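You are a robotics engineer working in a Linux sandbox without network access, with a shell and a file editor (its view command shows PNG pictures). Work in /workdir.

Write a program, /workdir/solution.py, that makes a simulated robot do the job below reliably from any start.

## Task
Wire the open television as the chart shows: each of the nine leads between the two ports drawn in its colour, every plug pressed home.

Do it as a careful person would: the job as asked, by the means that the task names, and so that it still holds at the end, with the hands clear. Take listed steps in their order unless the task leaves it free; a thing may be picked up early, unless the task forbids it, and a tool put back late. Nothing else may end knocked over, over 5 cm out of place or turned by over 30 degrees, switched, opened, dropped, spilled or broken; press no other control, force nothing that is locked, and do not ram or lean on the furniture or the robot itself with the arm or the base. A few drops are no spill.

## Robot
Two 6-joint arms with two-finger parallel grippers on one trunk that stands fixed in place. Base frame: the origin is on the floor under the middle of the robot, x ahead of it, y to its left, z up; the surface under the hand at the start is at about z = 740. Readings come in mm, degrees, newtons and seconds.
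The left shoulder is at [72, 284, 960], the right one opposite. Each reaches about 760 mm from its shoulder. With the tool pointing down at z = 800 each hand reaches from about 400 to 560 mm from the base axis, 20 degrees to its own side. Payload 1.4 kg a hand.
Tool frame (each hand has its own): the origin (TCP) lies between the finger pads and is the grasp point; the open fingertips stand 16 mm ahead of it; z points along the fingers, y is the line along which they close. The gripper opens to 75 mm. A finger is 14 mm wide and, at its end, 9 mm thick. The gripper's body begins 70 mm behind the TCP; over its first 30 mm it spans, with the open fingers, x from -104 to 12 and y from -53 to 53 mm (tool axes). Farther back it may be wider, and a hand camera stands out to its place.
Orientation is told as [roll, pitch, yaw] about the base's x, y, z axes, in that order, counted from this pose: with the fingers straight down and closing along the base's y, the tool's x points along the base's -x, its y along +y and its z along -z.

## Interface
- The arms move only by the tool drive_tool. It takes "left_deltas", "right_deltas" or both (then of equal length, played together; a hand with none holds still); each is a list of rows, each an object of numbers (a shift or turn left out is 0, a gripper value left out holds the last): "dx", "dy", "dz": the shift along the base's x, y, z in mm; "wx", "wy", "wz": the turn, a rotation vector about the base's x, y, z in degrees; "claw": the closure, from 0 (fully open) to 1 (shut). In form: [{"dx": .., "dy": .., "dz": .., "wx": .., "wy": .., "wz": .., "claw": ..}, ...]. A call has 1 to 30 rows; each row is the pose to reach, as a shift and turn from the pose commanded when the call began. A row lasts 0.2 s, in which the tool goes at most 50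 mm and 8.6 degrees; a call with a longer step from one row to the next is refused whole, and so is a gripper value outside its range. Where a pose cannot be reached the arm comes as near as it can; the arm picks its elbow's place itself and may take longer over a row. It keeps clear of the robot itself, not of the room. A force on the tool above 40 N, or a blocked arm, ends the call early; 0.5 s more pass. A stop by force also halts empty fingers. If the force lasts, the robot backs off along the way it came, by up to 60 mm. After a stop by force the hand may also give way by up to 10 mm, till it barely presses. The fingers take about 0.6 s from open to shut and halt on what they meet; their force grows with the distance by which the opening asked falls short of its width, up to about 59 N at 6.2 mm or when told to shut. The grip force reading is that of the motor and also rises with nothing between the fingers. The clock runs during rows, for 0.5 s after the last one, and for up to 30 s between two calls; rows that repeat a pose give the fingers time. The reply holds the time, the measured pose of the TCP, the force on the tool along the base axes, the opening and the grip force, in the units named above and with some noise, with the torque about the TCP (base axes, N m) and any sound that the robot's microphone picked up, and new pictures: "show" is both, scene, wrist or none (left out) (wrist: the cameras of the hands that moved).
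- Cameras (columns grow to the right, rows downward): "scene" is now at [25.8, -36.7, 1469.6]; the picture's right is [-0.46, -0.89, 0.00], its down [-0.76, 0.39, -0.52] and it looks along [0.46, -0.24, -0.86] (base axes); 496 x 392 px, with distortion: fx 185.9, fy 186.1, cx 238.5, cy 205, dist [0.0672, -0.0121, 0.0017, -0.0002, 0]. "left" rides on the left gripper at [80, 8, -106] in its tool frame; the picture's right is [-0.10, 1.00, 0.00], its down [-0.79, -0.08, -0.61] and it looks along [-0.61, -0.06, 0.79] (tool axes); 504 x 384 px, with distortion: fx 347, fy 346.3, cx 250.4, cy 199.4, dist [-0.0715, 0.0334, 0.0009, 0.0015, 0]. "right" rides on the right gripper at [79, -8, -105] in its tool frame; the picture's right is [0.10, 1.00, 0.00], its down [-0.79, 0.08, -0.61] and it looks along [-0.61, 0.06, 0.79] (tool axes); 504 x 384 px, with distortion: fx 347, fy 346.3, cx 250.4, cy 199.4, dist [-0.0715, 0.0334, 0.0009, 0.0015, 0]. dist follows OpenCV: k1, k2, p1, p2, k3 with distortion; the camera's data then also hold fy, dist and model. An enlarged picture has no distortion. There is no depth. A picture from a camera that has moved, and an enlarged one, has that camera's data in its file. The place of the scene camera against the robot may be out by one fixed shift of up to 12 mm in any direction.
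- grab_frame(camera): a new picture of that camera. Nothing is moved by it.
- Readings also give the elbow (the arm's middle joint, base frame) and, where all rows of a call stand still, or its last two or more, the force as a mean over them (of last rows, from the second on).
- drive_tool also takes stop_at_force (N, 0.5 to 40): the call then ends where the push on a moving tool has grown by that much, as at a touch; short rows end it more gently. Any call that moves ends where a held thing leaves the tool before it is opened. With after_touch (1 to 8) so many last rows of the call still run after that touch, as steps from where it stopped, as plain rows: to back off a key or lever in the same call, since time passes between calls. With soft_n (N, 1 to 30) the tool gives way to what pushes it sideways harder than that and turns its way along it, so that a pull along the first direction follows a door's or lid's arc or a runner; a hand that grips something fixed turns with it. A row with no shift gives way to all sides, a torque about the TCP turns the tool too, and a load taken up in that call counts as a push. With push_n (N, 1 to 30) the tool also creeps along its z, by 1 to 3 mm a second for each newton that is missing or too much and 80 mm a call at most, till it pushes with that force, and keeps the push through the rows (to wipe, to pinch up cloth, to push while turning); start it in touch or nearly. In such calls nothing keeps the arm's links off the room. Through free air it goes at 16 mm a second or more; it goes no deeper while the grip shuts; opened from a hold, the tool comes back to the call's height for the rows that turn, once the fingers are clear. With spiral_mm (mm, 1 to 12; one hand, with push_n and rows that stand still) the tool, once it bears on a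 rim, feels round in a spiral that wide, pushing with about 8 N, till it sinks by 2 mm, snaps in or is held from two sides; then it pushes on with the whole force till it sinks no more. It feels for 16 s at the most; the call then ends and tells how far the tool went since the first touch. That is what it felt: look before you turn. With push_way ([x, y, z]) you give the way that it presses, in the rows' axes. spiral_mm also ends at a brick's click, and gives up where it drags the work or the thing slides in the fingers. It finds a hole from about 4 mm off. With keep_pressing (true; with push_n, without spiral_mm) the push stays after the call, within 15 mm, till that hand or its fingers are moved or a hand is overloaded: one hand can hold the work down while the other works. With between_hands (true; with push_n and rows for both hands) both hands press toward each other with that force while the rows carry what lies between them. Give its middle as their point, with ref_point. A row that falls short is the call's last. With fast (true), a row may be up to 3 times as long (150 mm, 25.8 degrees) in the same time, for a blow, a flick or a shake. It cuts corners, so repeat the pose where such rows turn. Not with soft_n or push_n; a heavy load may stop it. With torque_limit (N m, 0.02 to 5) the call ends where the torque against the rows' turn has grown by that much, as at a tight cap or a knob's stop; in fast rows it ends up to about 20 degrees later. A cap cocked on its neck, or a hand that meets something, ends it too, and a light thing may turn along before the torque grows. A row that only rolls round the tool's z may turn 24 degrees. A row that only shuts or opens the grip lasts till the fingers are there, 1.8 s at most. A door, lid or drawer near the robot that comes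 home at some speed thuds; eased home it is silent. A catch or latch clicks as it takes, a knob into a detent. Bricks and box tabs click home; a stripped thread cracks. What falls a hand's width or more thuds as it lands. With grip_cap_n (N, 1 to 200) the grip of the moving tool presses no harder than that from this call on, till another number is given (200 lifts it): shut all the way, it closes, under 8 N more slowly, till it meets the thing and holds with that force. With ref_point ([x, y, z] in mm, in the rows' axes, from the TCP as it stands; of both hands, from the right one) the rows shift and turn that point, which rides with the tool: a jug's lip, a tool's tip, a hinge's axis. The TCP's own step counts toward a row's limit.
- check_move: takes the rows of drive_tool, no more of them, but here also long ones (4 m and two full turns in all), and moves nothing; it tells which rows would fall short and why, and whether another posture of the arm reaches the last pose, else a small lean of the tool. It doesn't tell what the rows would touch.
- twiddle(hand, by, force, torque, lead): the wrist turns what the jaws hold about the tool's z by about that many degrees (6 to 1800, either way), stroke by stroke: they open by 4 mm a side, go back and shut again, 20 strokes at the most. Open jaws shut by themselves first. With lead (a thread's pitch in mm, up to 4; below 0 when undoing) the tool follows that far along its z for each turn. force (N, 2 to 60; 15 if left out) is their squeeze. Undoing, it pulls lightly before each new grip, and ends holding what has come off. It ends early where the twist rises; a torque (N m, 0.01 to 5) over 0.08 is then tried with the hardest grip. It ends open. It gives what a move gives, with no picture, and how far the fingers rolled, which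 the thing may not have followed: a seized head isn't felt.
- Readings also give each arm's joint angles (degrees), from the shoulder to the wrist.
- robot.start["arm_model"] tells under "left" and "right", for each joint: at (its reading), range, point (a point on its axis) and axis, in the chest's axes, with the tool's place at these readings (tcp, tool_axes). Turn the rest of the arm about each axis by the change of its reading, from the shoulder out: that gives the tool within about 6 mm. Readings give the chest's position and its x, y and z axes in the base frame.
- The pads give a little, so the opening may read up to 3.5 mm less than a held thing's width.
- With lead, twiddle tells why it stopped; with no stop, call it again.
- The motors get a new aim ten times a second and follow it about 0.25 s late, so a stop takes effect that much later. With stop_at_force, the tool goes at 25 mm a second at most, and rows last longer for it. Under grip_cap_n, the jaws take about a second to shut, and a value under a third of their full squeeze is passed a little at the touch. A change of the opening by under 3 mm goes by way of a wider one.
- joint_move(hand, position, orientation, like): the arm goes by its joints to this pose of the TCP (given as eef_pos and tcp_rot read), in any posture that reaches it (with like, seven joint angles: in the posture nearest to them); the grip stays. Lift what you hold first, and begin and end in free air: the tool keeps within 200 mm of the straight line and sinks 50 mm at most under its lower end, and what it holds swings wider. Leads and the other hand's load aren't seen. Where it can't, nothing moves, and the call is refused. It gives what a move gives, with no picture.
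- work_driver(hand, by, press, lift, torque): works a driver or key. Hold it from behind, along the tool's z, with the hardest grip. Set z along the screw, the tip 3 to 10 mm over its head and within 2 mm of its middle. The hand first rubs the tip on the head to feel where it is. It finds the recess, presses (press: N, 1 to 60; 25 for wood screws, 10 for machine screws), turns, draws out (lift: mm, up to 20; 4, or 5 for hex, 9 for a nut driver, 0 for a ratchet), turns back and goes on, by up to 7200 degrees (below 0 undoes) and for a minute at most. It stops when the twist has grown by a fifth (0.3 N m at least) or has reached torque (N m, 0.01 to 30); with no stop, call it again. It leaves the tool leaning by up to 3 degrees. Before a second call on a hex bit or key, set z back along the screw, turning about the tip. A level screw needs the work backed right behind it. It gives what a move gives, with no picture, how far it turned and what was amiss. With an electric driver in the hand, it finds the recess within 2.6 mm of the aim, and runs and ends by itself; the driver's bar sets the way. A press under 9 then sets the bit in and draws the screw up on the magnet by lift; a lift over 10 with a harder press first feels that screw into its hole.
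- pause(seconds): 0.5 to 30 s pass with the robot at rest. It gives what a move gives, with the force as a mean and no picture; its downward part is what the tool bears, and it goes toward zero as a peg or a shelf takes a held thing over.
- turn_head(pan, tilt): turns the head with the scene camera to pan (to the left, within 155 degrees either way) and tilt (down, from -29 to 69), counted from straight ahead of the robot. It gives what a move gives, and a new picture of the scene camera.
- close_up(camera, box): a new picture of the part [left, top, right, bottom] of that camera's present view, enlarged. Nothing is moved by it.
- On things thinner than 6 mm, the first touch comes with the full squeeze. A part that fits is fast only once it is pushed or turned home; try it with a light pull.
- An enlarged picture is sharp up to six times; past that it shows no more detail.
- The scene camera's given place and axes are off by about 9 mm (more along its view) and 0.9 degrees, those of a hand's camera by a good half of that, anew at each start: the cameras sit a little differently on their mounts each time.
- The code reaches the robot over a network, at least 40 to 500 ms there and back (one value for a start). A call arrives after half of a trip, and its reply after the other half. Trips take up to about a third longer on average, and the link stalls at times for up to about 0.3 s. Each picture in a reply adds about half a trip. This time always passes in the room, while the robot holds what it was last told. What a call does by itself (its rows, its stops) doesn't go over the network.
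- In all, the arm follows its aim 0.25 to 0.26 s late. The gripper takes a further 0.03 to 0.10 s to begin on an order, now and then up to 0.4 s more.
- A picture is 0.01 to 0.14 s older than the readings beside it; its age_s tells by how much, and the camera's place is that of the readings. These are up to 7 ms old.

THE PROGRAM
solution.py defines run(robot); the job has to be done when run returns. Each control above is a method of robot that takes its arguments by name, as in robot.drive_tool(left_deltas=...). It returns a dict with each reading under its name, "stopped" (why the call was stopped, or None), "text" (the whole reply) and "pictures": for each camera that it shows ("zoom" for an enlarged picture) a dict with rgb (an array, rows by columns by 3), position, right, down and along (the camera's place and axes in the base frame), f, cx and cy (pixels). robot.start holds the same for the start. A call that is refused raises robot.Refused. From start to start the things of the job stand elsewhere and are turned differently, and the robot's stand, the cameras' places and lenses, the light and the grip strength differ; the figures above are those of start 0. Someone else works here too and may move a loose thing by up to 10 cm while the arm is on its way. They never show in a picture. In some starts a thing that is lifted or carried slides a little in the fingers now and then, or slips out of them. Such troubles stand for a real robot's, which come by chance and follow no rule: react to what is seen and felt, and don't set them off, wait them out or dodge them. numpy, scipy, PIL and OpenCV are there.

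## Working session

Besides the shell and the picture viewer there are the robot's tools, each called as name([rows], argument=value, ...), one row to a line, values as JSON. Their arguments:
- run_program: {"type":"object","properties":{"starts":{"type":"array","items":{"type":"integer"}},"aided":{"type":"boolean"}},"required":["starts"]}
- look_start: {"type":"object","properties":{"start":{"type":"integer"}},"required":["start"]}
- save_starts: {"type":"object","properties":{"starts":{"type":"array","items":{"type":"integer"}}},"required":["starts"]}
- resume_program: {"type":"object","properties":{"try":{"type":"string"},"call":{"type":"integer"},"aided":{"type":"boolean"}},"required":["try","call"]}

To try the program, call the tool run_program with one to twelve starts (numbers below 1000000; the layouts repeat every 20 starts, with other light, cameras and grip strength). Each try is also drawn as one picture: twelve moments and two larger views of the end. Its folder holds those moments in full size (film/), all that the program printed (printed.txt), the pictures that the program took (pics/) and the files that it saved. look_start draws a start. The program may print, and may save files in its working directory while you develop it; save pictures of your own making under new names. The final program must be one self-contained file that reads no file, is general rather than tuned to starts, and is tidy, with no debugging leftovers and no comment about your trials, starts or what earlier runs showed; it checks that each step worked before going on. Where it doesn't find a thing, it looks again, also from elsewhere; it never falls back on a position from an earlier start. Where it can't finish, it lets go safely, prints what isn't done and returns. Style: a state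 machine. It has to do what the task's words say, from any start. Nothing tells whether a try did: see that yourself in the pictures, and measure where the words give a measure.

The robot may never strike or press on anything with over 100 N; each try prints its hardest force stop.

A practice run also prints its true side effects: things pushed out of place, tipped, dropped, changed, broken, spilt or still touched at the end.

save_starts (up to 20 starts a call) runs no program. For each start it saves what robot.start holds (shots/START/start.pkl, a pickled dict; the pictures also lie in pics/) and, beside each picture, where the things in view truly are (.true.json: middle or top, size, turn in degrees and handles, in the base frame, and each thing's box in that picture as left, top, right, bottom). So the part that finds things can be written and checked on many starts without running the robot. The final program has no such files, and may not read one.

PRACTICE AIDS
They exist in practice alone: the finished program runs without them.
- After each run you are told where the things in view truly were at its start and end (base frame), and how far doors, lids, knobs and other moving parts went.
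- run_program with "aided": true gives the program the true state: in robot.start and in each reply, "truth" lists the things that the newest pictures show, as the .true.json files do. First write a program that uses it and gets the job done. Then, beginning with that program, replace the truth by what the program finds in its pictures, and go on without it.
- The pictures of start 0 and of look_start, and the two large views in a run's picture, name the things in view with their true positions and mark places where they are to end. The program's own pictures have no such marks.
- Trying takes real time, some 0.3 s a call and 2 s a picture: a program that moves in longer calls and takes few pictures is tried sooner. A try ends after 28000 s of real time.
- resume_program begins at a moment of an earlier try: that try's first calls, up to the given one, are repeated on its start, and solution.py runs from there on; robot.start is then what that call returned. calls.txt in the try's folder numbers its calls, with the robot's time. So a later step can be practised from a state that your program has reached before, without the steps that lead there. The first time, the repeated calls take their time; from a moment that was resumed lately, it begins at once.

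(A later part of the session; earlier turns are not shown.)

```bash
cd /workdir/dev; cat p5_arm.py; cat p4_hand.py; cat p0_dbg.py p8_dbg.py; cat e35.py; cat mk.sh
```

```text
# ---------------------------------------------------------------- moving and looking

DEAD_BAND = np.array([0.25, -0.45, 0.45, -0.35, 0.32, 0.32])  # how far friction holds each joint off its aim
STIFFNESS = np.array([1.4, 1.4, 1.4, 0.175, 0.175, 0.175])  # of the joints, in N m a degree
FELL_SHORT = re.compile(r"(\w+) hand out of reach.*?row (\d+).*?short by ([\d.]+) mm and ([\d.]+) deg")
PARKED = {"left": [100, 580, 1000], "right": [100, -600, 1000]}
BALL = unit(lattice(*[[-1, 0, 1]] * 3))
SHAKE = np.array([2.6, -2.3, 2.0, -1.7, 1.4, -1.1, 0.8, -0.5, 0.2, 0])


class Setback(Exception):
    """A step that didn't work."""


def box_round(pic, points, most=6.0):
    """The part of a picture, in its proportions, that holds these points."""
    uv = pic.project(points)
    low, high = uv.min(0), uv.max(0)
    half = pic.size / 2 * np.clip(((high - low) / pic.size).max(), 1 / most, 1)
    centre = np.clip((low + high) / 2, half, pic.size - half)
    return np.r_[centre - half, centre + half]


class Rig:
    """The robot, its latest readings, and the pose of its base in the set's frame."""

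    def __init__(self, robot):
        self.robot, self.reply, self.base = robot, robot.start, np.eye(4)
        self.camera = Picture(self.reply["pictures"]["scene"])
        self.left, self.right = Arm(self, "left"), Arm(self, "right")
        self.sounds = Counter()

    def call(self, control, **arguments):
        try:
            reply = getattr(self.robot, control)(**arguments)
        except self.robot.Refused as refusal:
            raise Setback(f"{control} was refused ({refusal})") from refusal
        if "clock" in reply:
            self.reply = reply
        for sounds in re.findall(r"heard:(.*)", reply["text"]):
            self.sounds.update(re.findall(r"\w+", sounds))
        return reply

    def picture(self, camera, box=None):
        """A new picture, enlarged if a box is given, with its camera as the robot reads it."""
        if box is None:
            return Picture(self.call("grab_frame", camera=camera)["pictures"][camera])
        return Picture(self.call("close_up", camera=camera, box=[int(round(v)) for v in box])["pictures"]["zoom"])

    def turn_head(self, pan, tilt):
        self.camera = Picture(self.call("turn_head", pan=pan, tilt=tilt)["pictures"]["scene"])

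    def look(self, points=None):
        """A picture of the head's camera in the set's frame, enlarged round the points if any are given."""
        pic = self.picture("scene", None if points is None else box_round(self.camera, apply(inv(self.base), points)))
        pic.T = self.base @ pic.T
        return pic

    def hide_arms(self, pic):
        for arm in (self.left, self.right):
            for *centre, radius in limbs(arm.name, arm.read()):
                pic.hide(apply(self.base, centre + radius * BALL))

    def tracks(self, goals, pace):
        """For each arm the rows that lead through its poses, in step with the other's and so many mm long at most."""
        tracks = {arm: [arm.aim] for arm in goals}
        for poses in zip(*goals.values()):
            legs = [arm.between(tracks[arm][-1], arm.as_read(T)) for arm, T in zip(goals, poses)]
            steps = [inv(leg(k)) @ leg(k + 0.1) for leg in legs for k in np.arange(10) / 10]
            count = int(10 * max(max(norm(T[:3, 3]) / pace, norm(turn_of(T[:3, :3])) / 7.5) for T in steps)) + 1
            for arm, leg in zip(goals, legs):
                tracks[arm] += [leg(k / count) for k in range(1, count + 1)]
        return {arm: track[1:] for arm, track in tracks.items()}

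    def follow(self, tracks, opening=None, **options):
        """Commands one row for each pose, given as the arm reads it."""
        for first in range(0, max(map(len, tracks.values())), 30):
            batches = {arm: track[first:first + 30] for arm, track in tracks.items()}
            rows = {f"{arm.name}_deltas": arm.rows(batch, opening) for arm, batch in batches.items()}
            reply = self.call("drive_tool", **rows, **options)
            short = FELL_SHORT.search(reply["text"])
            for arm, batch in batches.items():
                before, arm.aim = [arm.aim, *batch][:int(short[2]) + 1 if short else None][-2:]
                if reply["stopped"]:
                    arm.aim = arm.read()
                elif short and short[1] == arm.name and "would meet" in reply["text"]:
                    arm.aim = blend(arm.aim, before, min(float(short[3]) / (norm((arm.aim - before)[:3, 3]) + 0.1), 1))
                elif short and short[1] == arm.name and (float(short[3]) > 5 or float(short[4]) > 3):
                    arm.aim = arm.read()
                log("  drive", arm, len(batch), None, reply)
            if reply["stopped"]:
                raise Setback(f"a move was stopped ({reply['stopped']})")
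            if short and any(norm((arm.aim - track[-1])[:3, 3]) > 25 for arm, track in tracks.items()):
                raise Setback("a pose was out of reach")
            if short:
                return

    def move(self, goals, pace=40.0):
        self.follow(self.tracks(goals, pace))


class Arm:
    """One arm. Its poses are in the set's frame: the readings, corrected by what its camera saw last."""

    def __init__(self, rig, name):
        self.rig, self.name = rig, name
        self.shift, self.tilt = np.zeros(3), np.eye(3)
        self.aim = self.read()
        self.held = None  # the pose of the plug between the fingers, in the tool frame
        self.camera = Picture(rig.reply["pictures"][name])
        self.told_mount = inv(self.read()) @ self.camera.T
        self.mount, self.mount_share = find_mount(self.camera, self.read(), self.get("grip_width"))

    def get(self, reading):
        return np.array(self.rig.reply[f"{self.name}_{reading}"], float)

    def read(self):
        return pose(self.get("eef_pos"), Rotation.from_euler("xyz", self.get("tcp_rot"), degrees=True).as_matrix() @ DOWN)

    def corrected(self, read):
        return self.rig.base @ pose(read[:3, 3] + self.shift, self.tilt @ read[:3, :3])

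    def as_read(self, T):
        T = inv(self.rig.base) @ T
        return pose(T[:3, 3] - self.shift, self.tilt.T @ T[:3, :3])

    def tool(self):
        return self.corrected(self.read())

    def plug(self):
        return self.tool() @ self.held

    def holds(self):
        return self.held is not None and self.get("grip_width") > 5

    def look(self, points=None):
        """A picture of the hand's camera, enlarged round the points if any are given, with the hand masked."""
        self.camera.T = self.tool() @ self.mount
        pic = self.rig.picture(self.name, None if points is None else box_round(self.camera, points))
        tool = self.corrected(pic.T @ inv(self.told_mount))
        pic.T = tool @ self.mount
        for side in (-1, 1):
            pic.hide(apply(tool, finger(side, self.get("grip_width"))), int(pic.f[0] / 170))
        pic.hide(apply(tool, PALM))
        return pic

    def correct(self, motion):
        """Takes it that the tool's true pose is this motion of the one believed so far."""
        true, read = inv(self.rig.base) @ motion @ self.tool(), self.read()
        self.shift, self.tilt = true[:3, 3] - read[:3, 3], true[:3, :3] @ read[:3, :3].T

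    def sight_set(self, near=False):
        """Corrects the readings by a picture of the set; `near` if they were so corrected close by. Tells whether it fitted."""
        pic = self.look()
        if self.held is not None:
            pic.hide(apply(self.plug(), plug_parts(18)[0]), 2)
        as_read, spread = self.tool() @ inv(self.rig.base @ self.read()), leeway((20, 20, 15), (4, 4, 5))
        guesses = [(np.eye(4), 0)] * near + [(np.eye(4), 20)]
        guesses += [(lifted(T, height), 90) for height in (0, 22, -22) for T in (np.eye(4), as_read)]
        best, most = None, 0.55
        for guess, reach in guesses:
            T, share = locate_set(pic, guess, reach, spread)
            if reach > 20:
                T, share = locate_set(pic, T, 0, spread)
            log("sight", self.name, reach, show(inv(self.tool()) @ inv(T) @ self.tool()), round(share, 2))
            if share > most:
                best, most = T, share
                if share > 0.7 or norm((inv(T) @ self.tool() - self.tool())[:3, 3]) < (15 if near else 25):
                    break
        if best is not None:
            self.correct(inv(best))
        return best is not None

    def room(self, T):
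        """How well the arm reaches a pose: below zero it is too near a joint's end or the robot's own body."""
        T = self.as_read(T)
        return min(joint_margin(self.name, T) - 4, (clearance(self.name, T) - 10) / 2)

    def eased(self, T):
        """The pose, leant away from the arm's foot or toward it as little as it takes to be within reach."""
        out = unit((T[:3, 3] - apply(self.rig.base, [60, 300 * SIDES[self.name], 0])) * [1, 1, 0])
        leant = [pose(T[:3, 3], turn(a * np.cross(out, UP)) @ T[:3, :3]) for a in sorted(range(-30, 61, 5), key=abs)]
        return max(leant, key=lambda T: min(self.room(T), 3))

    def pressing(self, T, point, force):
        """The aim with which a point of the tool, resting at the pose T, presses straight down with a force."""
        q = joints_for(self.name, self.as_read(T))
        if q is None:
            return lifted(T, -2 * force)
        drops = [apply(self.corrected(pose_at(self.name, q + d)), point)[2] - apply(T, point)[2] for d in 0.01 * np.eye(6)]
        return self.corrected(pose_at(self.name, q - np.degrees(drops) * force / 10 / STIFFNESS))

    def rows(self, track, opening):
        steps = [np.r_[T[:3, 3] - self.aim[:3, 3], turn_of(T[:3, :3] @ self.aim[:3, :3].T)] for T in track]
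        rows = [dict(zip(("dx", "dy", "dz", "wx", "wy", "wz"), map(float, step))) for step in steps]
        if opening is not None:
            rows[0]["claw"] = 1 - float(opening) / OPENING
        return rows

    def follow(self, track, opening=None):
        self.rig.follow({self: track}, opening)

    def between(self, start, goal):
        """The way from one pose as read to another with all joints turning evenly, as a function of 0 to 1."""
        a, b = joints_for(self.name, start), joints_for(self.name, goal)
        if a is None or b is None:
            return lambda k: blend(start, goal, k)
        b = np.clip(b, JOINT_LOW + 1, JOINT_HIGH - 1)
        return lambda k: pose_at(self.name, (1 - k) * a + k * b)

    def track(self, goals, pace):
        return self.rig.tracks({self: goals}, pace)[self]

    def move(self, *goals, pace=40.0, opening=None):
        self.follow(self.track(goals, pace), opening)

    def shaken(self, read, strength):
        q = joints_for(self.name, read)
        return read if q is None else pose_at(self.name, q + strength * DEAD_BAND)

    def shake_to(self, goal, pace=20.0, opening=None):
        """Goes to a pose and works the joints' friction off by a dying shake."""
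        track = self.track([goal], pace)
        self.follow(track + [self.shaken(track[-1], s) for s in SHAKE], opening)

    def settle(self, goal, tolerance=1.0, tries=3, pace=20.0, opening=None):
        """Goes to a pose in free air, and learns by how much the arm hangs off its aim there."""
        for _ in range(tries):
            self.shake_to(goal, pace, opening)
            miss = self.read()[:3, 3] - self.aim[:3, 3]
            self.aim = pose(miss * (1 if norm(miss) > 2.5 else 0.5)) @ self.aim
            spin = turn_of(self.read()[:3, :3] @ self.aim[:3, :3].T)
            self.aim[:3, :3] = turn(spin * (1 if norm(spin) > 1 else 0.5)) @ self.aim[:3, :3]
            if norm(miss) < tolerance:
                break

    def wiggle(self, poses):
        """Goes slowly through the poses, shaking the joints so that their friction doesn't lead the tool astray."""
        track = [self.as_read(T) for T in poses]
        self.follow([self.shaken(T, (-1) ** k) for k, T in enumerate(track)] + track[-1:])

    def grip(self, opening, **options):
        self.rig.follow({self: [self.aim]}, opening, **options)
        return float(self.get("grip_width"))

    def park(self):
        """Goes to the side, where the arm is in the way neither of the other nor of the head's camera."""
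        if norm(self.get("eef_pos") - PARKED[self.name]) > 50:
            self.aim = self.read()
            try:
                self.move(self.corrected(pose(PARKED[self.name], DOWN)))
            except Setback:
                self.rig.call("joint_move", hand=self.name, position=PARKED[self.name], orientation=[0, 0, 0])
                self.aim = self.read()


# ---------------------------------------------------------------- the hand and the arm's reach

DOWN = np.diag([-1.0, 1.0, -1.0])  # the tool's axes with the fingers straight down
SIDES = {"left": 1, "right": -1}
OPENING = 75.0
FINGERTIP = 16.0
FINGER = np.array([  # the corners of a finger as it shows, in the tool frame, y counted from its inner face
    (6.75, 0, 13.2), (6.75, 2.25, 13.2), (7.2, 6.7, -13.7), (7.9, 21.4, -50.6), (-7.3, 0, 13.2), (-44.3, 0, -38.1),
    (-7.3, 2.25, 13.2), (6.4, 23, -60), (6.4, 0, -60), (-60, 0, -60), (-60, 10, -60), (7.2, 0, -13.7),
])
PALM = lattice([-104, 14], [-62, 62], [-100, -60])
HAND_BALLS = np.array([(0, 0, 8, 8), (81, 8, -117, 24), (-3, 48, -42, 20), (-3, -48, -42, 20), (-71, 0, -54, 62)], float)
PLATE_MIDDLE, PLATE_HALF = np.array([50, 0, 830]), np.array([110, 432, 20])
JOINT_LOW = np.array([-148, -88, 13.8, -88, 2, -118.0])
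JOINT_HIGH = np.array([173, 118, 175, 88, 178, 118.0])


def finger(side, opening):
    return (FINGER + [0, opening / 2, 0]) * [1, side, 1]


def finger_edges(opening):
    edges = Edges()
    for side in (-1, 1):
        tip, outer, knee, shoulder, back, rear = finger(side, opening)[:6]
        edges.line(outer, knee, (0, side, 0), BLACK, 3, 1.5)
        edges.line(knee, knee + 0.75 * (shoulder - knee), (0, side, 0), BLACK, 4, 3)
        edges.line(tip, outer, (1, 0, 1), BLACK, 0.55)
        edges.line(back, back + 0.6 * (rear - back), (0, -side, 0), BLACK, 5, 2)
    return edges.done()


def find_mount(pic, tool, opening):
    """The hand camera's pose in the tool frame, from where the open fingers show in its picture."""
    edges = finger_edges(opening)
    shifts = lattice(span(16, 1), span(10, 1), span(17, 1))
    best = shifts[score_shifts(pic, tool, edges, shifts @ tool[:3, :3].T, 1.5).argmax()]
    T, share = fit_edges([pic], edges, tool @ pose(best), leeway((4, 4, 4), (0.4, 0.4, 0.4)), (3, 2, 2), edges[:, :3].mean(0))
    return inv(T) @ pic.T, share


def joints_for(hand, T):
    """The six joint angles that give the tool this pose in the base frame, or None."""
    s, R = SIDES[hand], T[:3, :3]
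    wrist = T[:3, 3] - 166.3 * R[:, 2] - 44 * R[:, 0] - [60, 300 * s, 960]
    yaw = heading(wrist)
    z = rz(-yaw) @ R[:, 2]
    pitch, lean = np.degrees(np.arctan2(-z[0], -z[2])), np.degrees(np.arcsin(np.clip(z[1], -1, 1)))
    roll = heading((rx(-lean) @ ry(-pitch) @ rz(-yaw) @ R @ DOWN)[:, 0])
    joint = rz(-yaw) @ wrist + ry(pitch) @ [0, 0, 74] - [20, 0, 0]
    upper, fore = 264, np.hypot(245, 60)
    cosine = (joint @ joint - upper ** 2 - fore ** 2) / (2 * upper * fore)
    if abs(cosine) > 1:
        return None
    bend = np.arccos(cosine)
    shoulder = np.degrees(np.arctan2(joint[0], joint[2]) - np.arctan2(fore * np.sin(bend), upper + fore * cosine))
    elbow = np.degrees(bend + np.arctan2(60, 245))
    return np.array([-s * yaw, shoulder, elbow, pitch - shoulder - elbow + 180, 90 + s * lean, s * roll])


def joint_margin(hand, T):
    """How many degrees the joint nearest to its end has left at this pose."""
    q = joints_for(hand, T)
    return -90.0 if q is None else float(np.minimum(q - JOINT_LOW, JOINT_HIGH - q).min())


def pose_at(hand, q):
    """The tool's pose in the base frame at these joint angles."""
    s = SIDES[hand]
    yaw, pitch = rz(-s * q[0]), ry(q[1] + q[2] + q[3] - 180)
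    R = yaw @ pitch @ rx(s * (q[4] - 90)) @ rz(s * q[5]) @ DOWN
    wrist = [20, 0, 0] + ry(q[1]) @ ([0, 0, 264] + ry(q[2]) @ [-60, 0, 245]) - pitch @ [0, 0, 74]
    return pose(yaw @ wrist + [60, 300 * s, 960] + 166.3 * R[:, 2] + 44 * R[:, 0], R)


def clearance(hand, T):
    """How far the hand keeps from the robot's own base plate and from the foot of its arm."""
    centres = apply(T, HAND_BALLS[:, :3] * [1, SIDES[hand], 1])
    plate = norm(np.maximum(abs(centres - PLATE_MIDDLE) - PLATE_HALF, 0))
    foot = np.hypot(np.maximum(norm(abs(centres[:, :2] - [60, 0]) - [0, 300]) - 58, 0), np.maximum(centres[:, 2] - 1000, 0))
    return float((np.minimum(plate, foot) - HAND_BALLS[:, 3]).min())


def lowest(T):
    """The height of the lowest part of the hand at this pose, apart from the fingers."""
    return min(apply(T, PALM)[:, 2].min(), apply(T, HAND_BALLS[1, :3])[2] - HAND_BALLS[1, 3])


def limbs(hand, T):
    """Balls (place and radius) that cover the hand and the arm at this pose in the base frame, all but the fingertips."""
    s, q = SIDES[hand], joints_for(hand, T)
    balls = [np.c_[apply(T, HAND_BALLS[1:, :3] * [1, s, 1]), HAND_BALLS[1:, 3]]]
    if q is not None:
        frame = pose([60, 300 * s, 960], rz(-s * q[0]))
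        elbow = [20, 0, 0] + ry(q[1]) @ [0, 0, 264]
        joint = elbow + ry(q[1] + q[2]) @ [-60, 0, 245]
        chain = [*apply(frame, [[20, 0, 0], elbow, joint]), apply(T, [-44, 0, -166]), apply(T, [-44, 0, -100])]
        balls += [np.c_[np.linspace(a, b, int(norm(b - a) / 45) + 2), np.full(int(norm(b - a) / 45) + 2, 48)] for a, b in zip(chain, chain[1:])]
    return np.vstack(balls)


def apart(left, right):
    """How far the two arms keep from each other at these poses in the base frame."""
    a, b = limbs("left", left), limbs("right", right)
    return float((norm(a[:, None, :3] - b[:, :3]) - a[:, None, 3] - b[:, 3]).min())
import numpy as np,pickle
np.set_printoptions(precision=1,suppress=True,linewidth=200)
def show(T): return np.r_[T[:3,3],turn_of(T[:3,:3])].round(1)
def showd(T): return np.r_[T[:3,3],turn_of(T[:3,:3]@DOWN)].round(1)
_LOG=None;_N=[0];_TRUTH=[[]]
def P(*a):
    global _LOG
    if _LOG is None: _LOG=open('log.txt','w')
    print(*[round(float(v),2) if isinstance(v,(float,np.floating)) else v for v in a],file=_LOG,flush=True)
def log(*a):
    if a[0]=='  drive':
        _,arm,n,o,r=a
        extra=[l for l in r['text'].split('\n') if not l.startswith(('left_','right_','chest','head pan','clock','left joints','right joints','Picture','picture','force stops so far')) and l.strip()]
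        P(f"  #{_N[0]} {arm.name[0]} t={r['clock']:.0f} n={n}",showd(arm.tool()),'F',arm.get('force'),'w',arm.get('grip_width'),' | '.join(extra)[:330])
    else: P(*a)
def trs(col): return [(np.round(t['centre'],1).tolist(),t['yaw'],t.get('tilt')) for t in _TRUTH[0] if t['name']==col+' plug']
def near_truth(arm,col):
    ts=trs(col);p=arm.read()[:3,3]
    return min(ts,key=lambda t:norm(t[0]-p)) if ts else None
def dbg_truth(rig,lead,tag): P('  truth',tag,trs(lead.colour))
def dbg_keep(arm,pic,tag,lead,T,share,guess=None,socket=None):
    t=near_truth(arm,lead.colour);tool=arm.tool()
    import cv2
    pickle.dump(dict(n=_N[0],tag=tag,col=lead.colour,w=lead.width,P=T,share=share,guess=guess,socket=socket,T=pic.T,tool=tool,mount=arm.mount,held=arm.held,base=arm.rig.base,truth=t,opening=float(arm.get('grip_width')),f=pic.f,c=pic.c,mask=cv2.imencode('.png',pic.mask)[1],jpg=cv2.imencode('.jpg',pic.rgb,[cv2.IMWRITE_JPEG_QUALITY,96,cv2.IMWRITE_JPEG_SAMPLING_FACTOR,cv2.IMWRITE_JPEG_SAMPLING_FACTOR_444])[1]),open(f'k{_N[0]:04d}{tag}.pkl','wb'))
    if tag=='held': W=tool@T;P('  held',_N[0],'a',angle_of(T),'grip',apply(T,GRIP_POINT),'moved',show(inv(guess)@T)[:3],'sh',share,'tilt',np.degrees(np.arccos(-W[2,2])),'true',t and t[2])
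    elif tag=='slot': P('  slot',_N[0],T[:3,3],'sh',share)
    else: P('  '+tag,_N[0],T[:3,3],'tilt',np.degrees(np.arccos(-T[2,2])),'hd',heading(T[:3,2]),'moved',None if guess is None else show(inv(guess)@T),'sh',share,'true',t and t[2])
def dbg_look(arm,tag,lead,socket):
    pic=arm.look(np.vstack([mouth(socket)+lattice([-9,9],[-13,13],[0]),round_plug(arm.plug(),3)]));dbg_keep(arm,pic,tag,lead,arm.plug(),0,None,socket)
def dbg_over(rig): rig.look(lattice([-40,250],[-250,340],[0]))
ONLY=None
def dbg_choose(job):
    global _SEED
    _SEED=int(job.rig.robot.start['pictures']['scene']['rgb'].astype(int).sum())
    if ONLY:
        for l in job.leads: l.setbacks=0 if l.colour in ONLY(_SEED) else 99
    P('base',show(inv(job.rig.base)),'mounts',job.left.mount_share,job.right.mount_share,[l.colour for l in job.leads if not l.setbacks])
def dbg_seated(arm,lead):
    if arm.name=='left' and lead.seated and norm(arm.tool()[:3,3]-mouth(lead.seated[-1]))<70:
        socket=lead.seated[-1];G=seated_plug(socket);pic=arm.look(round_plug(G,8))
        dbg_keep(arm,pic,'seated',lead,G,0,None,socket)
def dbg_stands(job,pic):
    P('stands',_N[0],dict(job.rig.sounds),' '.join(f"{l.colour[:3]}{s}{'*' if s in l.seated else ''}={stands_in(pic,l,s):.2f}" for l in job.leads for s in l.sockets))
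    pickle.dump(dict(T=pic.T,f=pic.f,c=pic.c,n=_N[0],seated={l.colour:list(l.seated) for l in job.leads}),open(f's{_N[0]:04d}.pkl','wb'))
_NOTE=[None]
def dbg_note(x=None):
    if x is not None: _NOTE[0]=np.array(x)
    return _NOTE[0]
def dbg_skip(lead): return lead.setbacks>=99
def dbg_tray(job): P('  tray truth',[(t['name'][:3],t['centre']) for t in _TRUTH[0] if t['name'].endswith('lead')][:3])
def dbg_hang(left,right,lead,tag):
    rig=left.rig;c=(left.tool()[:3,3]+right.tool()[:3,3])/2
    if tag!='free':
        left.look()
    P('  hang',tag,_N[0],'R',apply(inv(rig.base),right.tool()[:3,3]),'L',apply(inv(rig.base),left.tool()[:3,3]),trs(lead.colour))
def dbg_pinch(left):
    k=_SEED%3
    P('  pinch',k)
    return left.grip(0,grip_cap_n=[1.5,3][k]) if k<2 else left.grip(4.5)
_call=Rig.call
def call(self,control,**k):
    _N[0]+=1;r=_call(self,control,**k)
    if 'truth' in r: _TRUTH[0]=r['truth']
    return r
Rig.call=call

def ONLY(seed):
    return [('pink',),('brown',),('white',),('red',),('blue',),('purple',),('yellow',),('orange',),('green',)][seed//3%9]
_call2=Rig.call
def call2(self,control,**k):
    if self.reply['clock']>760: print('time cap');raise KeyboardInterrupt
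    return _call2(self,control,**k)
Rig.call=call2
def run(robot):
    try: Job(robot).run()
    except KeyboardInterrupt: pass
_let_go=let_go;_DONE=set()
def let_go(arm):
    if not arm.rig.right.holds() and 'pop' not in _DONE:
        _DONE.add('pop');P('TEST pop');arm.move(lifted(arm.tool(),10),lifted(arm.tool(),22),pace=5);arm.move(pose([20,-10,0])@arm.tool(),pace=8)
    _let_go(arm)
TRAY_PULL=0.0
#!/bin/bash
cd /workdir/dev; cat p[0-8]_*.py "$@" > ../solution.py; python -c "import ast;ast.parse(open('../solution.py').read())"
```

```bash
cd /workdir/dev; cat p3_plug.py; cat p2_tv.py
```

```text
# ---------------------------------------------------------------- leads and their plugs
# A plug's frame: the origin at the tip of its tongue, z the way it goes in, y along its width.

TONGUE, PLUG_LENGTH, PLUG_THICKNESS, CABLE = 7.5, 24.2, 9.0, 202.0
BODY = np.array([0, 0, -16.0])  # the middle of a plug's body
COLOURS = {
    "yellow": (230, 200, 33), "blue": (52, 91, 197), "brown": (118, 68, 46),
    "green": (50, 155, 66), "white": (232, 230, 222), "pink": (229, 113, 159),
    "purple": (127, 61, 177), "red": (204, 49, 42), "orange": (233, 116, 33),
}
CELL = 1.5  # the size of a cell in the maps on which leads are sought


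class Lead:
    """A lead and its two sockets, the nearer one first."""

    def __init__(self, colour, sockets):
        self.colour, self.width = colour, SOCKETS[sockets[0], 2]
        self.sockets = sorted(sockets, key=lambda socket: SOCKETS[socket, :2] @ [1, -0.01])
        self.seated, self.setbacks = [], 0

    @property
    def free(self):
        """The socket to fill next."""
        return next(socket for socket in self.sockets if socket not in self.seated)


def chroma(log):
    return log - np.mean(log, axis=-1, keepdims=True)


def hue_of(colour):
    """The direction in log colour in which a lead stands out."""
    return np.array(WHITE) if colour == "white" else unit(chroma(np.log(np.array(COLOURS[colour]) + 12.0)))


def unlikeness(log, colour):
    """How far log colours are from a lead's colour, in light, shade or glare."""
    gain, glare = lattice(0.8 ** np.arange(-1, 6), [0, 25, 55]).T
    shades = np.log(np.minimum(gain[:, None] * np.add.outer(glare, COLOURS[colour]), 255) + 12)
    tolls = 0.08 * abs(np.log(gain / 0.8)) + glare * (1.5 - gain) / 500
    return (cdist(shades, log.reshape(-1, 3)) + tolls[:, None]).min(0).reshape(log.shape[:-1])


class Map:
    """A picture's colours at a grid of points."""

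    def __init__(self, pic, grid):
        uv = pic.project(grid)
        self.grid, self.log, self.seen = grid, sample(pic.log, uv), pic.shows(uv)
        self.unlike = {colour: unlikeness(self.log, colour) for colour in COLOURS}

    def ground(self, size):
        return cv2.medianBlur(np.uint8(np.clip(40 * self.log + 0.5, 0, 255)), size).astype(np.float32) / 40

    def like(self, colour, reach=21):
        """How much each point looks like a lead of this colour, from 0 to 1. White outshines the ground within a reach."""
        if colour == "white":
            brighter = self.log.mean(-1) - cv2.dilate(self.ground(31).mean(-1), np.ones((reach, reach), np.uint8))
            like = np.clip(brighter / 0.09 - 0.3, 0, 1) * np.clip(2 - norm(chroma(self.log)) / 0.15, 0, 1)
        else:
            own, rival = self.unlike[colour], np.min([self.unlike[other] for other in COLOURS if other != colour], 0)
            like = np.clip(0.5 + (rival - own) / 0.25, 0, 1) * np.clip((0.75 - own) / 0.3, 0, 1)
        return np.float32(like * self.seen)

    def like_cable(self, colour):
        """The same, with what is so thin that its colour blends with the ground's."""
        ground = self.ground(9)
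        change, full = chroma(self.log - ground), chroma(np.log(0.8 * np.array(COLOURS[colour]) + 12) - ground)
        thin = np.clip(norm(change) / norm(full) / 0.35, 0, 1) * np.clip(((unit(change) * unit(full)).sum(-1) - 0.9) / 0.05, 0, 1)
        return np.float32(np.maximum(self.like(colour), thin * self.seen * (colour != "white")))


def level_grid(frame, xs, ys):
    return apply(frame, lattice(xs, ys, [0])).reshape(len(xs), len(ys), 3)


def plug_pose(tip, yaw, tilt):
    """A plug's pose. At a tilt of 0 it points down, at -90 along the heading yaw."""
    return pose(tip, rz(yaw) @ ry(tilt) @ DOWN)


def spot_plugs(like, line, grid, width, count):
    """The likeliest plugs on maps of likeness to plug and cable, whose cells lie at the grid's points: score and pose."""
    u, v = np.meshgrid(span(39, CELL), span(39, CELL), indexing="ij")

    def mean_over(part, image=like):
        return cv2.filter2D(image, -1, np.float32(part / part.sum()), borderType=cv2.BORDER_CONSTANT)

    yaws, scores = np.arange(0, 360, 10), []
    for yaw in yaws:
        along, across, _ = np.tensordot(rz(-yaw), [u, v, 0 * u], 1)
        body = mean_over((abs(along) < 8) & (abs(across) < width / 2))
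        cable = mean_over((along < -13) & (along > -36) & (abs(across) < 2), line)
        beside = (along < 10) & (along > -36) & (abs(abs(across) - np.where(along > -12, width / 2 + 7, 8)) < 2.5)
        around = mean_over(beside | (abs(along - 22) < 3) & (abs(across) < width / 2 + 3))
        scores.append(np.minimum(body, 0.45 + cable) + 0.3 * np.minimum(cable, body) - 1.5 * around)
    best, turned, found = np.max(scores, 0), np.argmax(scores, 0), []
    for _ in range(count):
        at = np.unravel_index(best.argmax(), best.shape)
        found.append((best[at], plug_pose(grid[at], yaws[turned[at]], -90) @ pose(-BODY)))
        best[norm(grid - grid[at]) < 25] = -1
    return found


def cheapest_ways(cost, ends):
    """The cells on the cheapest way over a map from each of these cells to each earlier one."""
    index = np.arange(cost.size).reshape(cost.shape)
    links = [(index[1:], index[:-1], 1), (index[:, 1:], index[:, :-1], 1),
             (index[1:, 1:], index[:-1, :-1], 1.41), (index[1:, :-1], index[:-1, 1:], 1.41)]
    a, b, length = np.hstack([[one.ravel(), other.ravel(), np.full(one.size, step)] for one, other, step in links])
    a, b = a.astype(int), b.astype(int)
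    graph = coo_matrix((length * (cost.flat[a] + cost.flat[b]), (a, b)), (cost.size, cost.size)).tocsr()
    before = dijkstra(graph, False, ends, return_predecessors=True)[1]
    for i in range(len(ends)):
        for j in range(i):
            way = [ends[j]]
            while way[-1] != ends[i]:
                way.append(before[i, way[-1]])
            yield i, j, np.array(way)


def map_bench(pic, low, high):
    """The map on which lying leads are sought between two corners."""
    xs, ys = np.arange(low[0], high[0], CELL), np.arange(low[1], high[1], CELL)
    return Map(pic, level_grid(pose((TRAY_Z + PLUG_THICKNESS / 2) * UP), xs, ys))


def find_lead(pic, bench, lead):
    """Seeks a lying lead on a map. Gives a score and, for both ends, a score and the plug's pose.

    Where a straight lead has one end hidden, that end gets a score of 0.
    """
    line, points = bench.like_cable(lead.colour), bench.grid.reshape(-1, 3)
    spots, options = spot_plugs(bench.like(lead.colour), line, bench.grid, lead.width, 6), []
    for score, plug in spots:
        ways = turned(plug, BODY, rolls=span(14, 1))
        cells = np.array([apply(T, lattice([0], span(3, 1.5), np.arange(-160, -30, 5)))[:, :2] for T in ways])
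        filled = sample(line, ((cells - points[0, :2]) / CELL)[..., ::-1]).reshape(len(ways), 5, -1).max(1).mean(1)
        plug = ways[int(round(np.flatnonzero(filled > filled.max() - 0.02).mean()))]
        other = backed(plug, CABLE + 2 * PLUG_LENGTH) @ pose(R=rx(180))
        options.append((score + 2 * filled.max() - 1.5, [(score, plug), (0.0, other)]))
    ends = [norm(points - apply(plug, [0, 0, -PLUG_LENGTH])).argmin() for _, plug in spots]
    for i, j, way in cheapest_ways(1.25 - line, ends):
        length = norm(np.diff(points[np.r_[way[::8], way[-1]]], axis=0)).sum()
        slack = length - norm(points[way[0]] - points[way[-1]])
        score = min(spots[i][0], spots[j][0]) + line.flat[way].mean() - abs(length - CABLE) / 60 - min(slack / 100, 0.5)
        options.append((score, [spots[i], spots[j]]))
    score, ends = max(options, key=lambda option: option[0])
    return score, [(own, come_to_rest(pic, plug)) for own, plug in ends]


def come_to_rest(pic, plug):
    """The pose of a lying plug, moved along the camera's ray onto the set if that is where the ray comes down."""
    tip = pic.on_plane(pic.project(plug[:3, 3]), np.eye(4), BOARD_Z + PLUG_THICKNESS / 2)[0]
    return pose(tip, plug[:3, :3]) if top_of(FLOORS, tip) > TRAY_Z else plug


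def seated_plug(socket):
    return plug_pose(mouth(socket) - TONGUE * UP, 0, 0)


def stands_in(pic, lead, socket):
    """How much the place of a seated plug's upper half has the lead's colour, from 0 to 1."""
    like = Map(pic, level_grid(pose(mouth(socket) + 13 * UP), span(39, 1.3), span(39, 1.3))).like(lead.colour, 1)
    return float(cv2.blur(like, (int(lead.width / 1.3) - 1, 7))[28:33, 28:33].max())


def slab(x, y, z, bevel=0.0):
    """The corners of a level rectangle about the z axis, with its corners cut off."""
    return np.vstack([lattice([-x, x], [bevel - y, y - bevel], [z]), lattice([bevel - x, x - bevel], [-y, y], [z])])


@lru_cache
def plug_parts(width):
    """The corners of a plug's body, collar and tongue."""
    x, y = PLUG_THICKNESS / 2, width / 2
    body = np.vstack([slab(x - 0.8, y - 0.8, -7.5), slab(x, y, -8.3, 0.8), slab(x, y, -23.4, 0.8), slab(x - 0.8, y - 0.8, -24.2)])
    collar = np.vstack([slab(x + 0.35, y + 0.35, -21.2, 0.3), slab(x + 0.35, y + 0.35, -23.0, 0.3)])
    tongue = np.vstack([slab(2.32, y - 1.28, -7.5), slab(2.32, y - 1.28, -1.35), slab(1.47, y - 2.13, 0)])
    return body, collar, tongue


def within(ring, uv):
    """Which pixels lie inside a convex ring of pixels."""
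    side, to = np.roll(ring, -1, 0) - ring, uv[:, None] - ring
    cross = side[:, 0] * to[..., 1] - side[:, 1] * to[..., 0]
    return (cross > 0).all(1) | (cross < 0).all(1)


def plug_edges(pic, T, lead, gap=1.0, shaded=False):
    """The outline of a plug and the edge of its rear face, as the picture's camera sees them at the pose T.

    In a hand's shade a white plug may be darker than what lies behind it.
    """
    eye = apply(inv(T), pic.eye)
    rings = [part[cv2.convexHull(np.float32(pic.project(apply(T, part))), returnPoints=False)[:, 0]] for part in plug_parts(lead.width)]
    outlines = [pic.project(apply(T, ring)) for ring in rings]
    from_behind = eye[2] < -TONGUE
    covers = ([1] if from_behind else [1, 2], [0], [0] if from_behind else [])
    hue, rows = hue_of(lead.colour), []
    for k, ring in enumerate(rings):
        sides = np.roll(ring, -1, 0) - ring
        outs = unit(np.cross(sides, ring - eye))
        outs *= np.sign((outs * (ring - ring.mean(0))).sum(1))[:, None]
        counts = (norm(sides) / gap - 0.2).astype(int)
        on = np.repeat(np.arange(len(ring)), counts)
        along = (np.arange(len(on)) - (np.cumsum(counts) - counts)[on] + 0.5) / counts[on]
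        points = ring[on] + along[:, None] * sides[on]
        inside = np.array([within(outline, pic.project(apply(T, points))) for outline in outlines])
        steps = np.outer(np.ones(len(on)) if k < 2 else -1.0 * inside[0], hue)
        if lead.colour == "white":
            steps[inside[2] | (k == 2) | shaded] = 0
        at_cable = (points[:, 2] < -20) & (abs(points[:, 1]) < 2.5)
        rows += list(np.hstack([points, unit(sides)[on], outs[on], steps])[~inside[covers[k]].any(0) & ~at_cable])
    if eye[2] < -PLUG_LENGTH - 20 and abs(eye[0]) > 20:
        for y in np.arange(1.2 - lead.width / 2, lead.width / 2 - 1, gap):
            rows.append([np.sign(eye[0]) * 4.1, y, -23.8, 0, 1, 0, 0, 0, -1, 0, 0, 0])
    return np.array(rows)


def coloured(pic, T, lead):
    """How much of a plug's body at the pose T has the lead's hue in the picture."""
    uv = pic.project(apply(T, lattice([0], span(lead.width / 2 - 1.5, 1), np.arange(-22, -9))))
    tint = chroma(sample(pic.log, uv[pic.shows(uv)]))
    fits = norm(tint) < 0.35 if lead.colour == "white" else tint @ hue_of(lead.colour) > np.maximum(0.75 * norm(tint), 0.1)
    return fits.sum() / max(len(fits), 1)


def turned(plug, about, rolls=(0,), tilts=(0,), twists=(0,)):
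    """The plug's pose, turned about one of its points and its x, y and z axes in each of these ways."""
    return [plug @ nudge(np.r_[0, 0, 0, spin], about) for spin in lattice(rolls, tilts, twists)]


def fit_plug(pics, lead, guesses, shifts, spread, steps=(0, 0, 0), shaded=False):
    """Tries each pose at each shift in pictures from one place, and refines the best. Gives the pose and its fit (0 to 1).

    steps: by how much the best are also tried turned to both sides about each axis.
    """
    scale = pics[0].f[0] / norm(guesses[0][:3, 3] - pics[0].eye)

    def best_of(poses, shifts, gap, count):
        ranked = []
        for T in poses:
            edges = plug_edges(pics[0], T, lead, gap, shaded)
            score = np.mean([score_shifts(pic, T, edges, shifts, max(0.5 * gap * scale, 1.2), 0.2, 0.3) for pic in pics], 0)
            T = pose(shifts[score.argmax()]) @ T
            ranked.append((score.max() * min(coloured(pics[0], T, lead) + 0.3, 1), T))
        return sorted(ranked, key=lambda item: -item[0])[:count]

    fits, near = [], lattice(span(1.5, 0.5), span(1.5, 0.5), [0]) @ pics[0].T[:3, :3].T
    for _, start in best_of(guesses, shifts, 1.5, 4):
        if any(steps):
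            start = best_of(turned(start, BODY, *[sorted({-step, 0, step}) for step in steps]), near, 1.0, 1)[0][1]
        T = start
        for reach in (1.2, 0.7, 0.35):
            edges = plug_edges(pics[0], T, lead, 1.0, shaded)
            T, share = fit_edges(pics, edges, T, spread, [max(round(reach * scale), 2)] * 2, BODY, start, 0.04)
        fits.append((best_of([T], np.zeros((1, 3)), 0.5, 1)[0][0], T, share * min(coloured(pics[0], T, lead) / 0.6, 1)))
    return max(fits, key=lambda fit: fit[0])[1:]


# ---------------------------------------------------------------- the television
# The set's frame: x away from its speakers' edge, y along that edge, z = 0 at the ports' tops.

BOARD_Z = -11.5
GREEN, AMBER, BLUE = (-0.45, 0.75, -0.3), (0.55, 0.15, -0.7), (-0.55, -0.15, 0.7)
BLACK, WHITE = (-0.33, -0.33, -0.33), (0.33, 0.33, 0.33)
BOARDS = [  # x from, x to, y from, y to, z, colour against the chassis
    (54.2, 184.2, -54, 116, BOARD_Z, GREEN),
    (54, 184.5, 155.8, 306, BOARD_Z, AMBER),
    (201, 229.5, 222.6, 279, BOARD_Z, WHITE),
    (200.5, 230.5, 56, 186, BOARD_Z, GREEN),
    (201.5, 230.3, -69, -19, BOARD_Z, BLUE),
    (92, 176.4, -94, -70, BOARD_Z, AMBER),
    (-17, 9, 62, 114, BOARD_Z, GREEN),
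    (-19.2, 19.2, -88.2, 16, -13.5, BLACK),
    (-19.2, 19.2, 153.8, 258, -13.5, BLACK),
    (-16.3, 16.3, 268.5, 324.5, -13.5, BLACK),
]
SOCKETS = np.array([  # x, y and the width of the plug that fits
    (0, 0, 11), (-4, 80, 11), (0, 170, 11), (0, 286, 14), (70, 6, 11), (70, 52, 11),
    (70, 98, 11), (70, 284, 14), (104, -36, 14), (124, 98, 18), (124, 174, 18), (152, -82, 14),
    (168, -6, 14), (168, 58, 18), (166, 284, 11), (215, -50, 14), (215, 128, 18), (215, 244, 11),
], float)
SLOT_DEPTH, SLOT_PLAY = 5.6, 2.4  # a slot's size along x; how much narrower than its plug's body it is


def board_edges():
    edges = Edges()
    for *outline, colour in BOARDS:
        edges.rectangle(*outline, colour, gap=7, trim=3)
    return edges.done()


def slot_edges(sockets, gap=2.5):
    edges = Edges()
    for x, y, width in sockets:
        a, b = SLOT_DEPTH / 2 + 0.25, (width - SLOT_PLAY) / 2 + 0.25
        edges.rectangle(x - a, x + a, y - b, y + b, 0, BLACK, gap, trim=0.8)
    return edges.done()


SET_MIDDLE = np.array([105, 116, BOARD_Z])
SET_CORNERS = lattice([-35, 245], [-108, 340], [-49, 0])
BOARD_EDGES = board_edges()
SET_EDGES = np.vstack([BOARD_EDGES, slot_edges(SOCKETS)])


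def search_set(pic, T, reach, yaws, cell=2.0):
    """Slides and turns the set in its own plane to where the boards' colours fit best. Gives the score and the pose."""
    low, high = np.array([-25.0, -100.0]), np.array([237.0, 330.0])
    shape = tuple(((high - low) / cell).astype(int))
    model = np.zeros((*shape, 3), np.float32)
    for x0, x1, y0, y1, _, colour in BOARDS:
        (i0, j0), (i1, j1) = np.round((np.array([[x0, y0], [x1, y1]]) - low) / cell).astype(int)
        model[i0:i1, j0:j1] = colour

    def detail(image):
        return cv2.GaussianBlur(image, (0, 0), 1) - cv2.GaussianBlur(image, (0, 0), 5)

    model, pad = detail(model), int(reach / cell)
    i, j = np.meshgrid(np.arange(-pad, shape[0] + pad), np.arange(-pad, shape[1] + pad), indexing="ij")
    grid = np.dstack([low[0] + (i + 0.5) * cell, low[1] + (j + 0.5) * cell, np.full(i.shape, BOARD_Z)])
    best = -np.inf, T
    for yaw in yaws:
        turned = T @ nudge(np.array([0, 0, 0, 0, 0, yaw], float), SET_MIDDLE)
        uv = pic.project(apply(turned, grid))
        seen = pic.shows(uv).astype(np.uint8)
        flat = np.clip(detail(sample(pic.log, uv)), -0.2, 0.2) * cv2.erode(seen, np.ones((5, 5), np.uint8))[..., None]
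        score = cv2.matchTemplate(flat, model, cv2.TM_CCORR)
        a, b = np.unravel_index(score.argmax(), score.shape)
        if score[a, b] > best[0]:
            best = score[a, b], turned @ pose([(a - pad) * cell, (b - pad) * cell, 0])
    return best


def locate_set(pic, T, reach, spread):
    """The set's pose from one picture and a guess T, with the share of its edges that fit."""
    start = search_set(pic, T, reach, span(6, 3))[1] if reach else T
    about = pic.on_plane(pic.c * [1, 0.7], start, 0)[0]
    rough = fit_edges([pic], BOARD_EDGES, start, spread, (12, 8, 5), about)[0]
    return fit_edges([pic], SET_EDGES, rough, spread, (4, 3, 2), about, prior=start)


def find_set(pic):
    """The set's pose in the base frame from a wide picture of the table, with the share of its edges that fit."""
    tries = [search_set(pic, pose([300, 200 * k, 789], rz(45 * k)), 300, span(20, 5), 5.0) for k in (-1, 0, 1)]
    return locate_set(pic, max(tries, key=lambda found: found[0])[1], 0, leeway((20, 20, 4), (1, 1, 5)))


def find_chart(pic):
    """Where the chart's drawing would hang if it were as large as the set, from a wide picture in the set's frame."""
    pic.hide(SET_CORNERS)
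    tries = []
    for distance, yaw in lattice(850 * 1.07 ** np.arange(6), [-12, 0, 12]):
        middle = pic.eye + distance * unit(np.array([450, -50, 80]) - pic.eye)
        tries.append(search_set(pic, pose(middle, rz(yaw) @ ry(-60)) @ pose(-SET_MIDDLE), 400, [0], 5.0))
    return max(tries, key=lambda found: found[0])[1]


def read_chart(pic, T):
    """The two sockets of each colour from an enlarged picture of the chart near the pose T, or None."""
    edges = BOARD_EDGES.copy()
    edges[:, 2] = BOARD_Z
    T, share = fit_edges([pic], edges, T, leeway((30, 30, 80), (12, 12, 8)), (14, 10, 7, 5, 3, 3), SET_MIDDLE)
    spots = np.c_[SOCKETS[:, :2], np.full(len(SOCKETS), BOARD_Z)]
    uv = pic.project(apply(T, spots[:, None] + lattice(span(2, 1), span(3, 1), [0])))
    grey = sample(pic.log, pic.project(apply(T, lattice([36], np.arange(-80, 320, 10), [BOARD_Z]))))
    seen = np.median(sample(pic.log, uv), 1) - chroma(np.median(grey, 0))
    names = list(COLOURS) * 2
    cost = np.array([unlikeness(seen, name) for name in names])
    order = linear_sum_assignment(cost)[1]
    pairs = {name: (order[k], order[k + len(COLOURS)]) for k, name in enumerate(COLOURS)}
    log("chart", share, cost[np.arange(len(names)), order].max())
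    if share > 0.6 and pic.inside(uv).all() and all(SOCKETS[a, 2] == SOCKETS[b, 2] for a, b in pairs.values()):
        return pairs
    return None


CHASSIS = (-27, 237, -100, 332, -18)  # x from, x to, y from, y to, top
TRAY_Z = -44.0
PARTS = np.array([  # what stands up from the boards
    (100, 136, 16, 48, 1), (163, 177, 197, 238, 3), (100, 136, 212, 243, 3), (109, 131, 273, 295, -3),
    (64, 76, 173, 212, 3), (65, 77, 231, 253, -2), (135, 161, -50, -30, -4),
] + [(x - 6.5, x + 6.5, y - w / 2 - 1, y + w / 2 + 1, 0) for x, y, w in SOCKETS])
FLOORS = np.array([CHASSIS] + [board[:5] for board in BOARDS])


def top_of(boxes, points, margin=0.0):
    """The height of the highest box under each point."""
    x, y = np.asarray(points)[..., 0, None], np.asarray(points)[..., 1, None]
    over = (x > boxes[:, 0] - margin) & (x < boxes[:, 1] + margin) & (y > boxes[:, 2] - margin) & (y < boxes[:, 3] + margin)
    return np.where(over, boxes[:, 4], TRAY_Z).max(-1)


def mouth(socket):
    return SOCKETS[socket] * [1, 1, 0]
```

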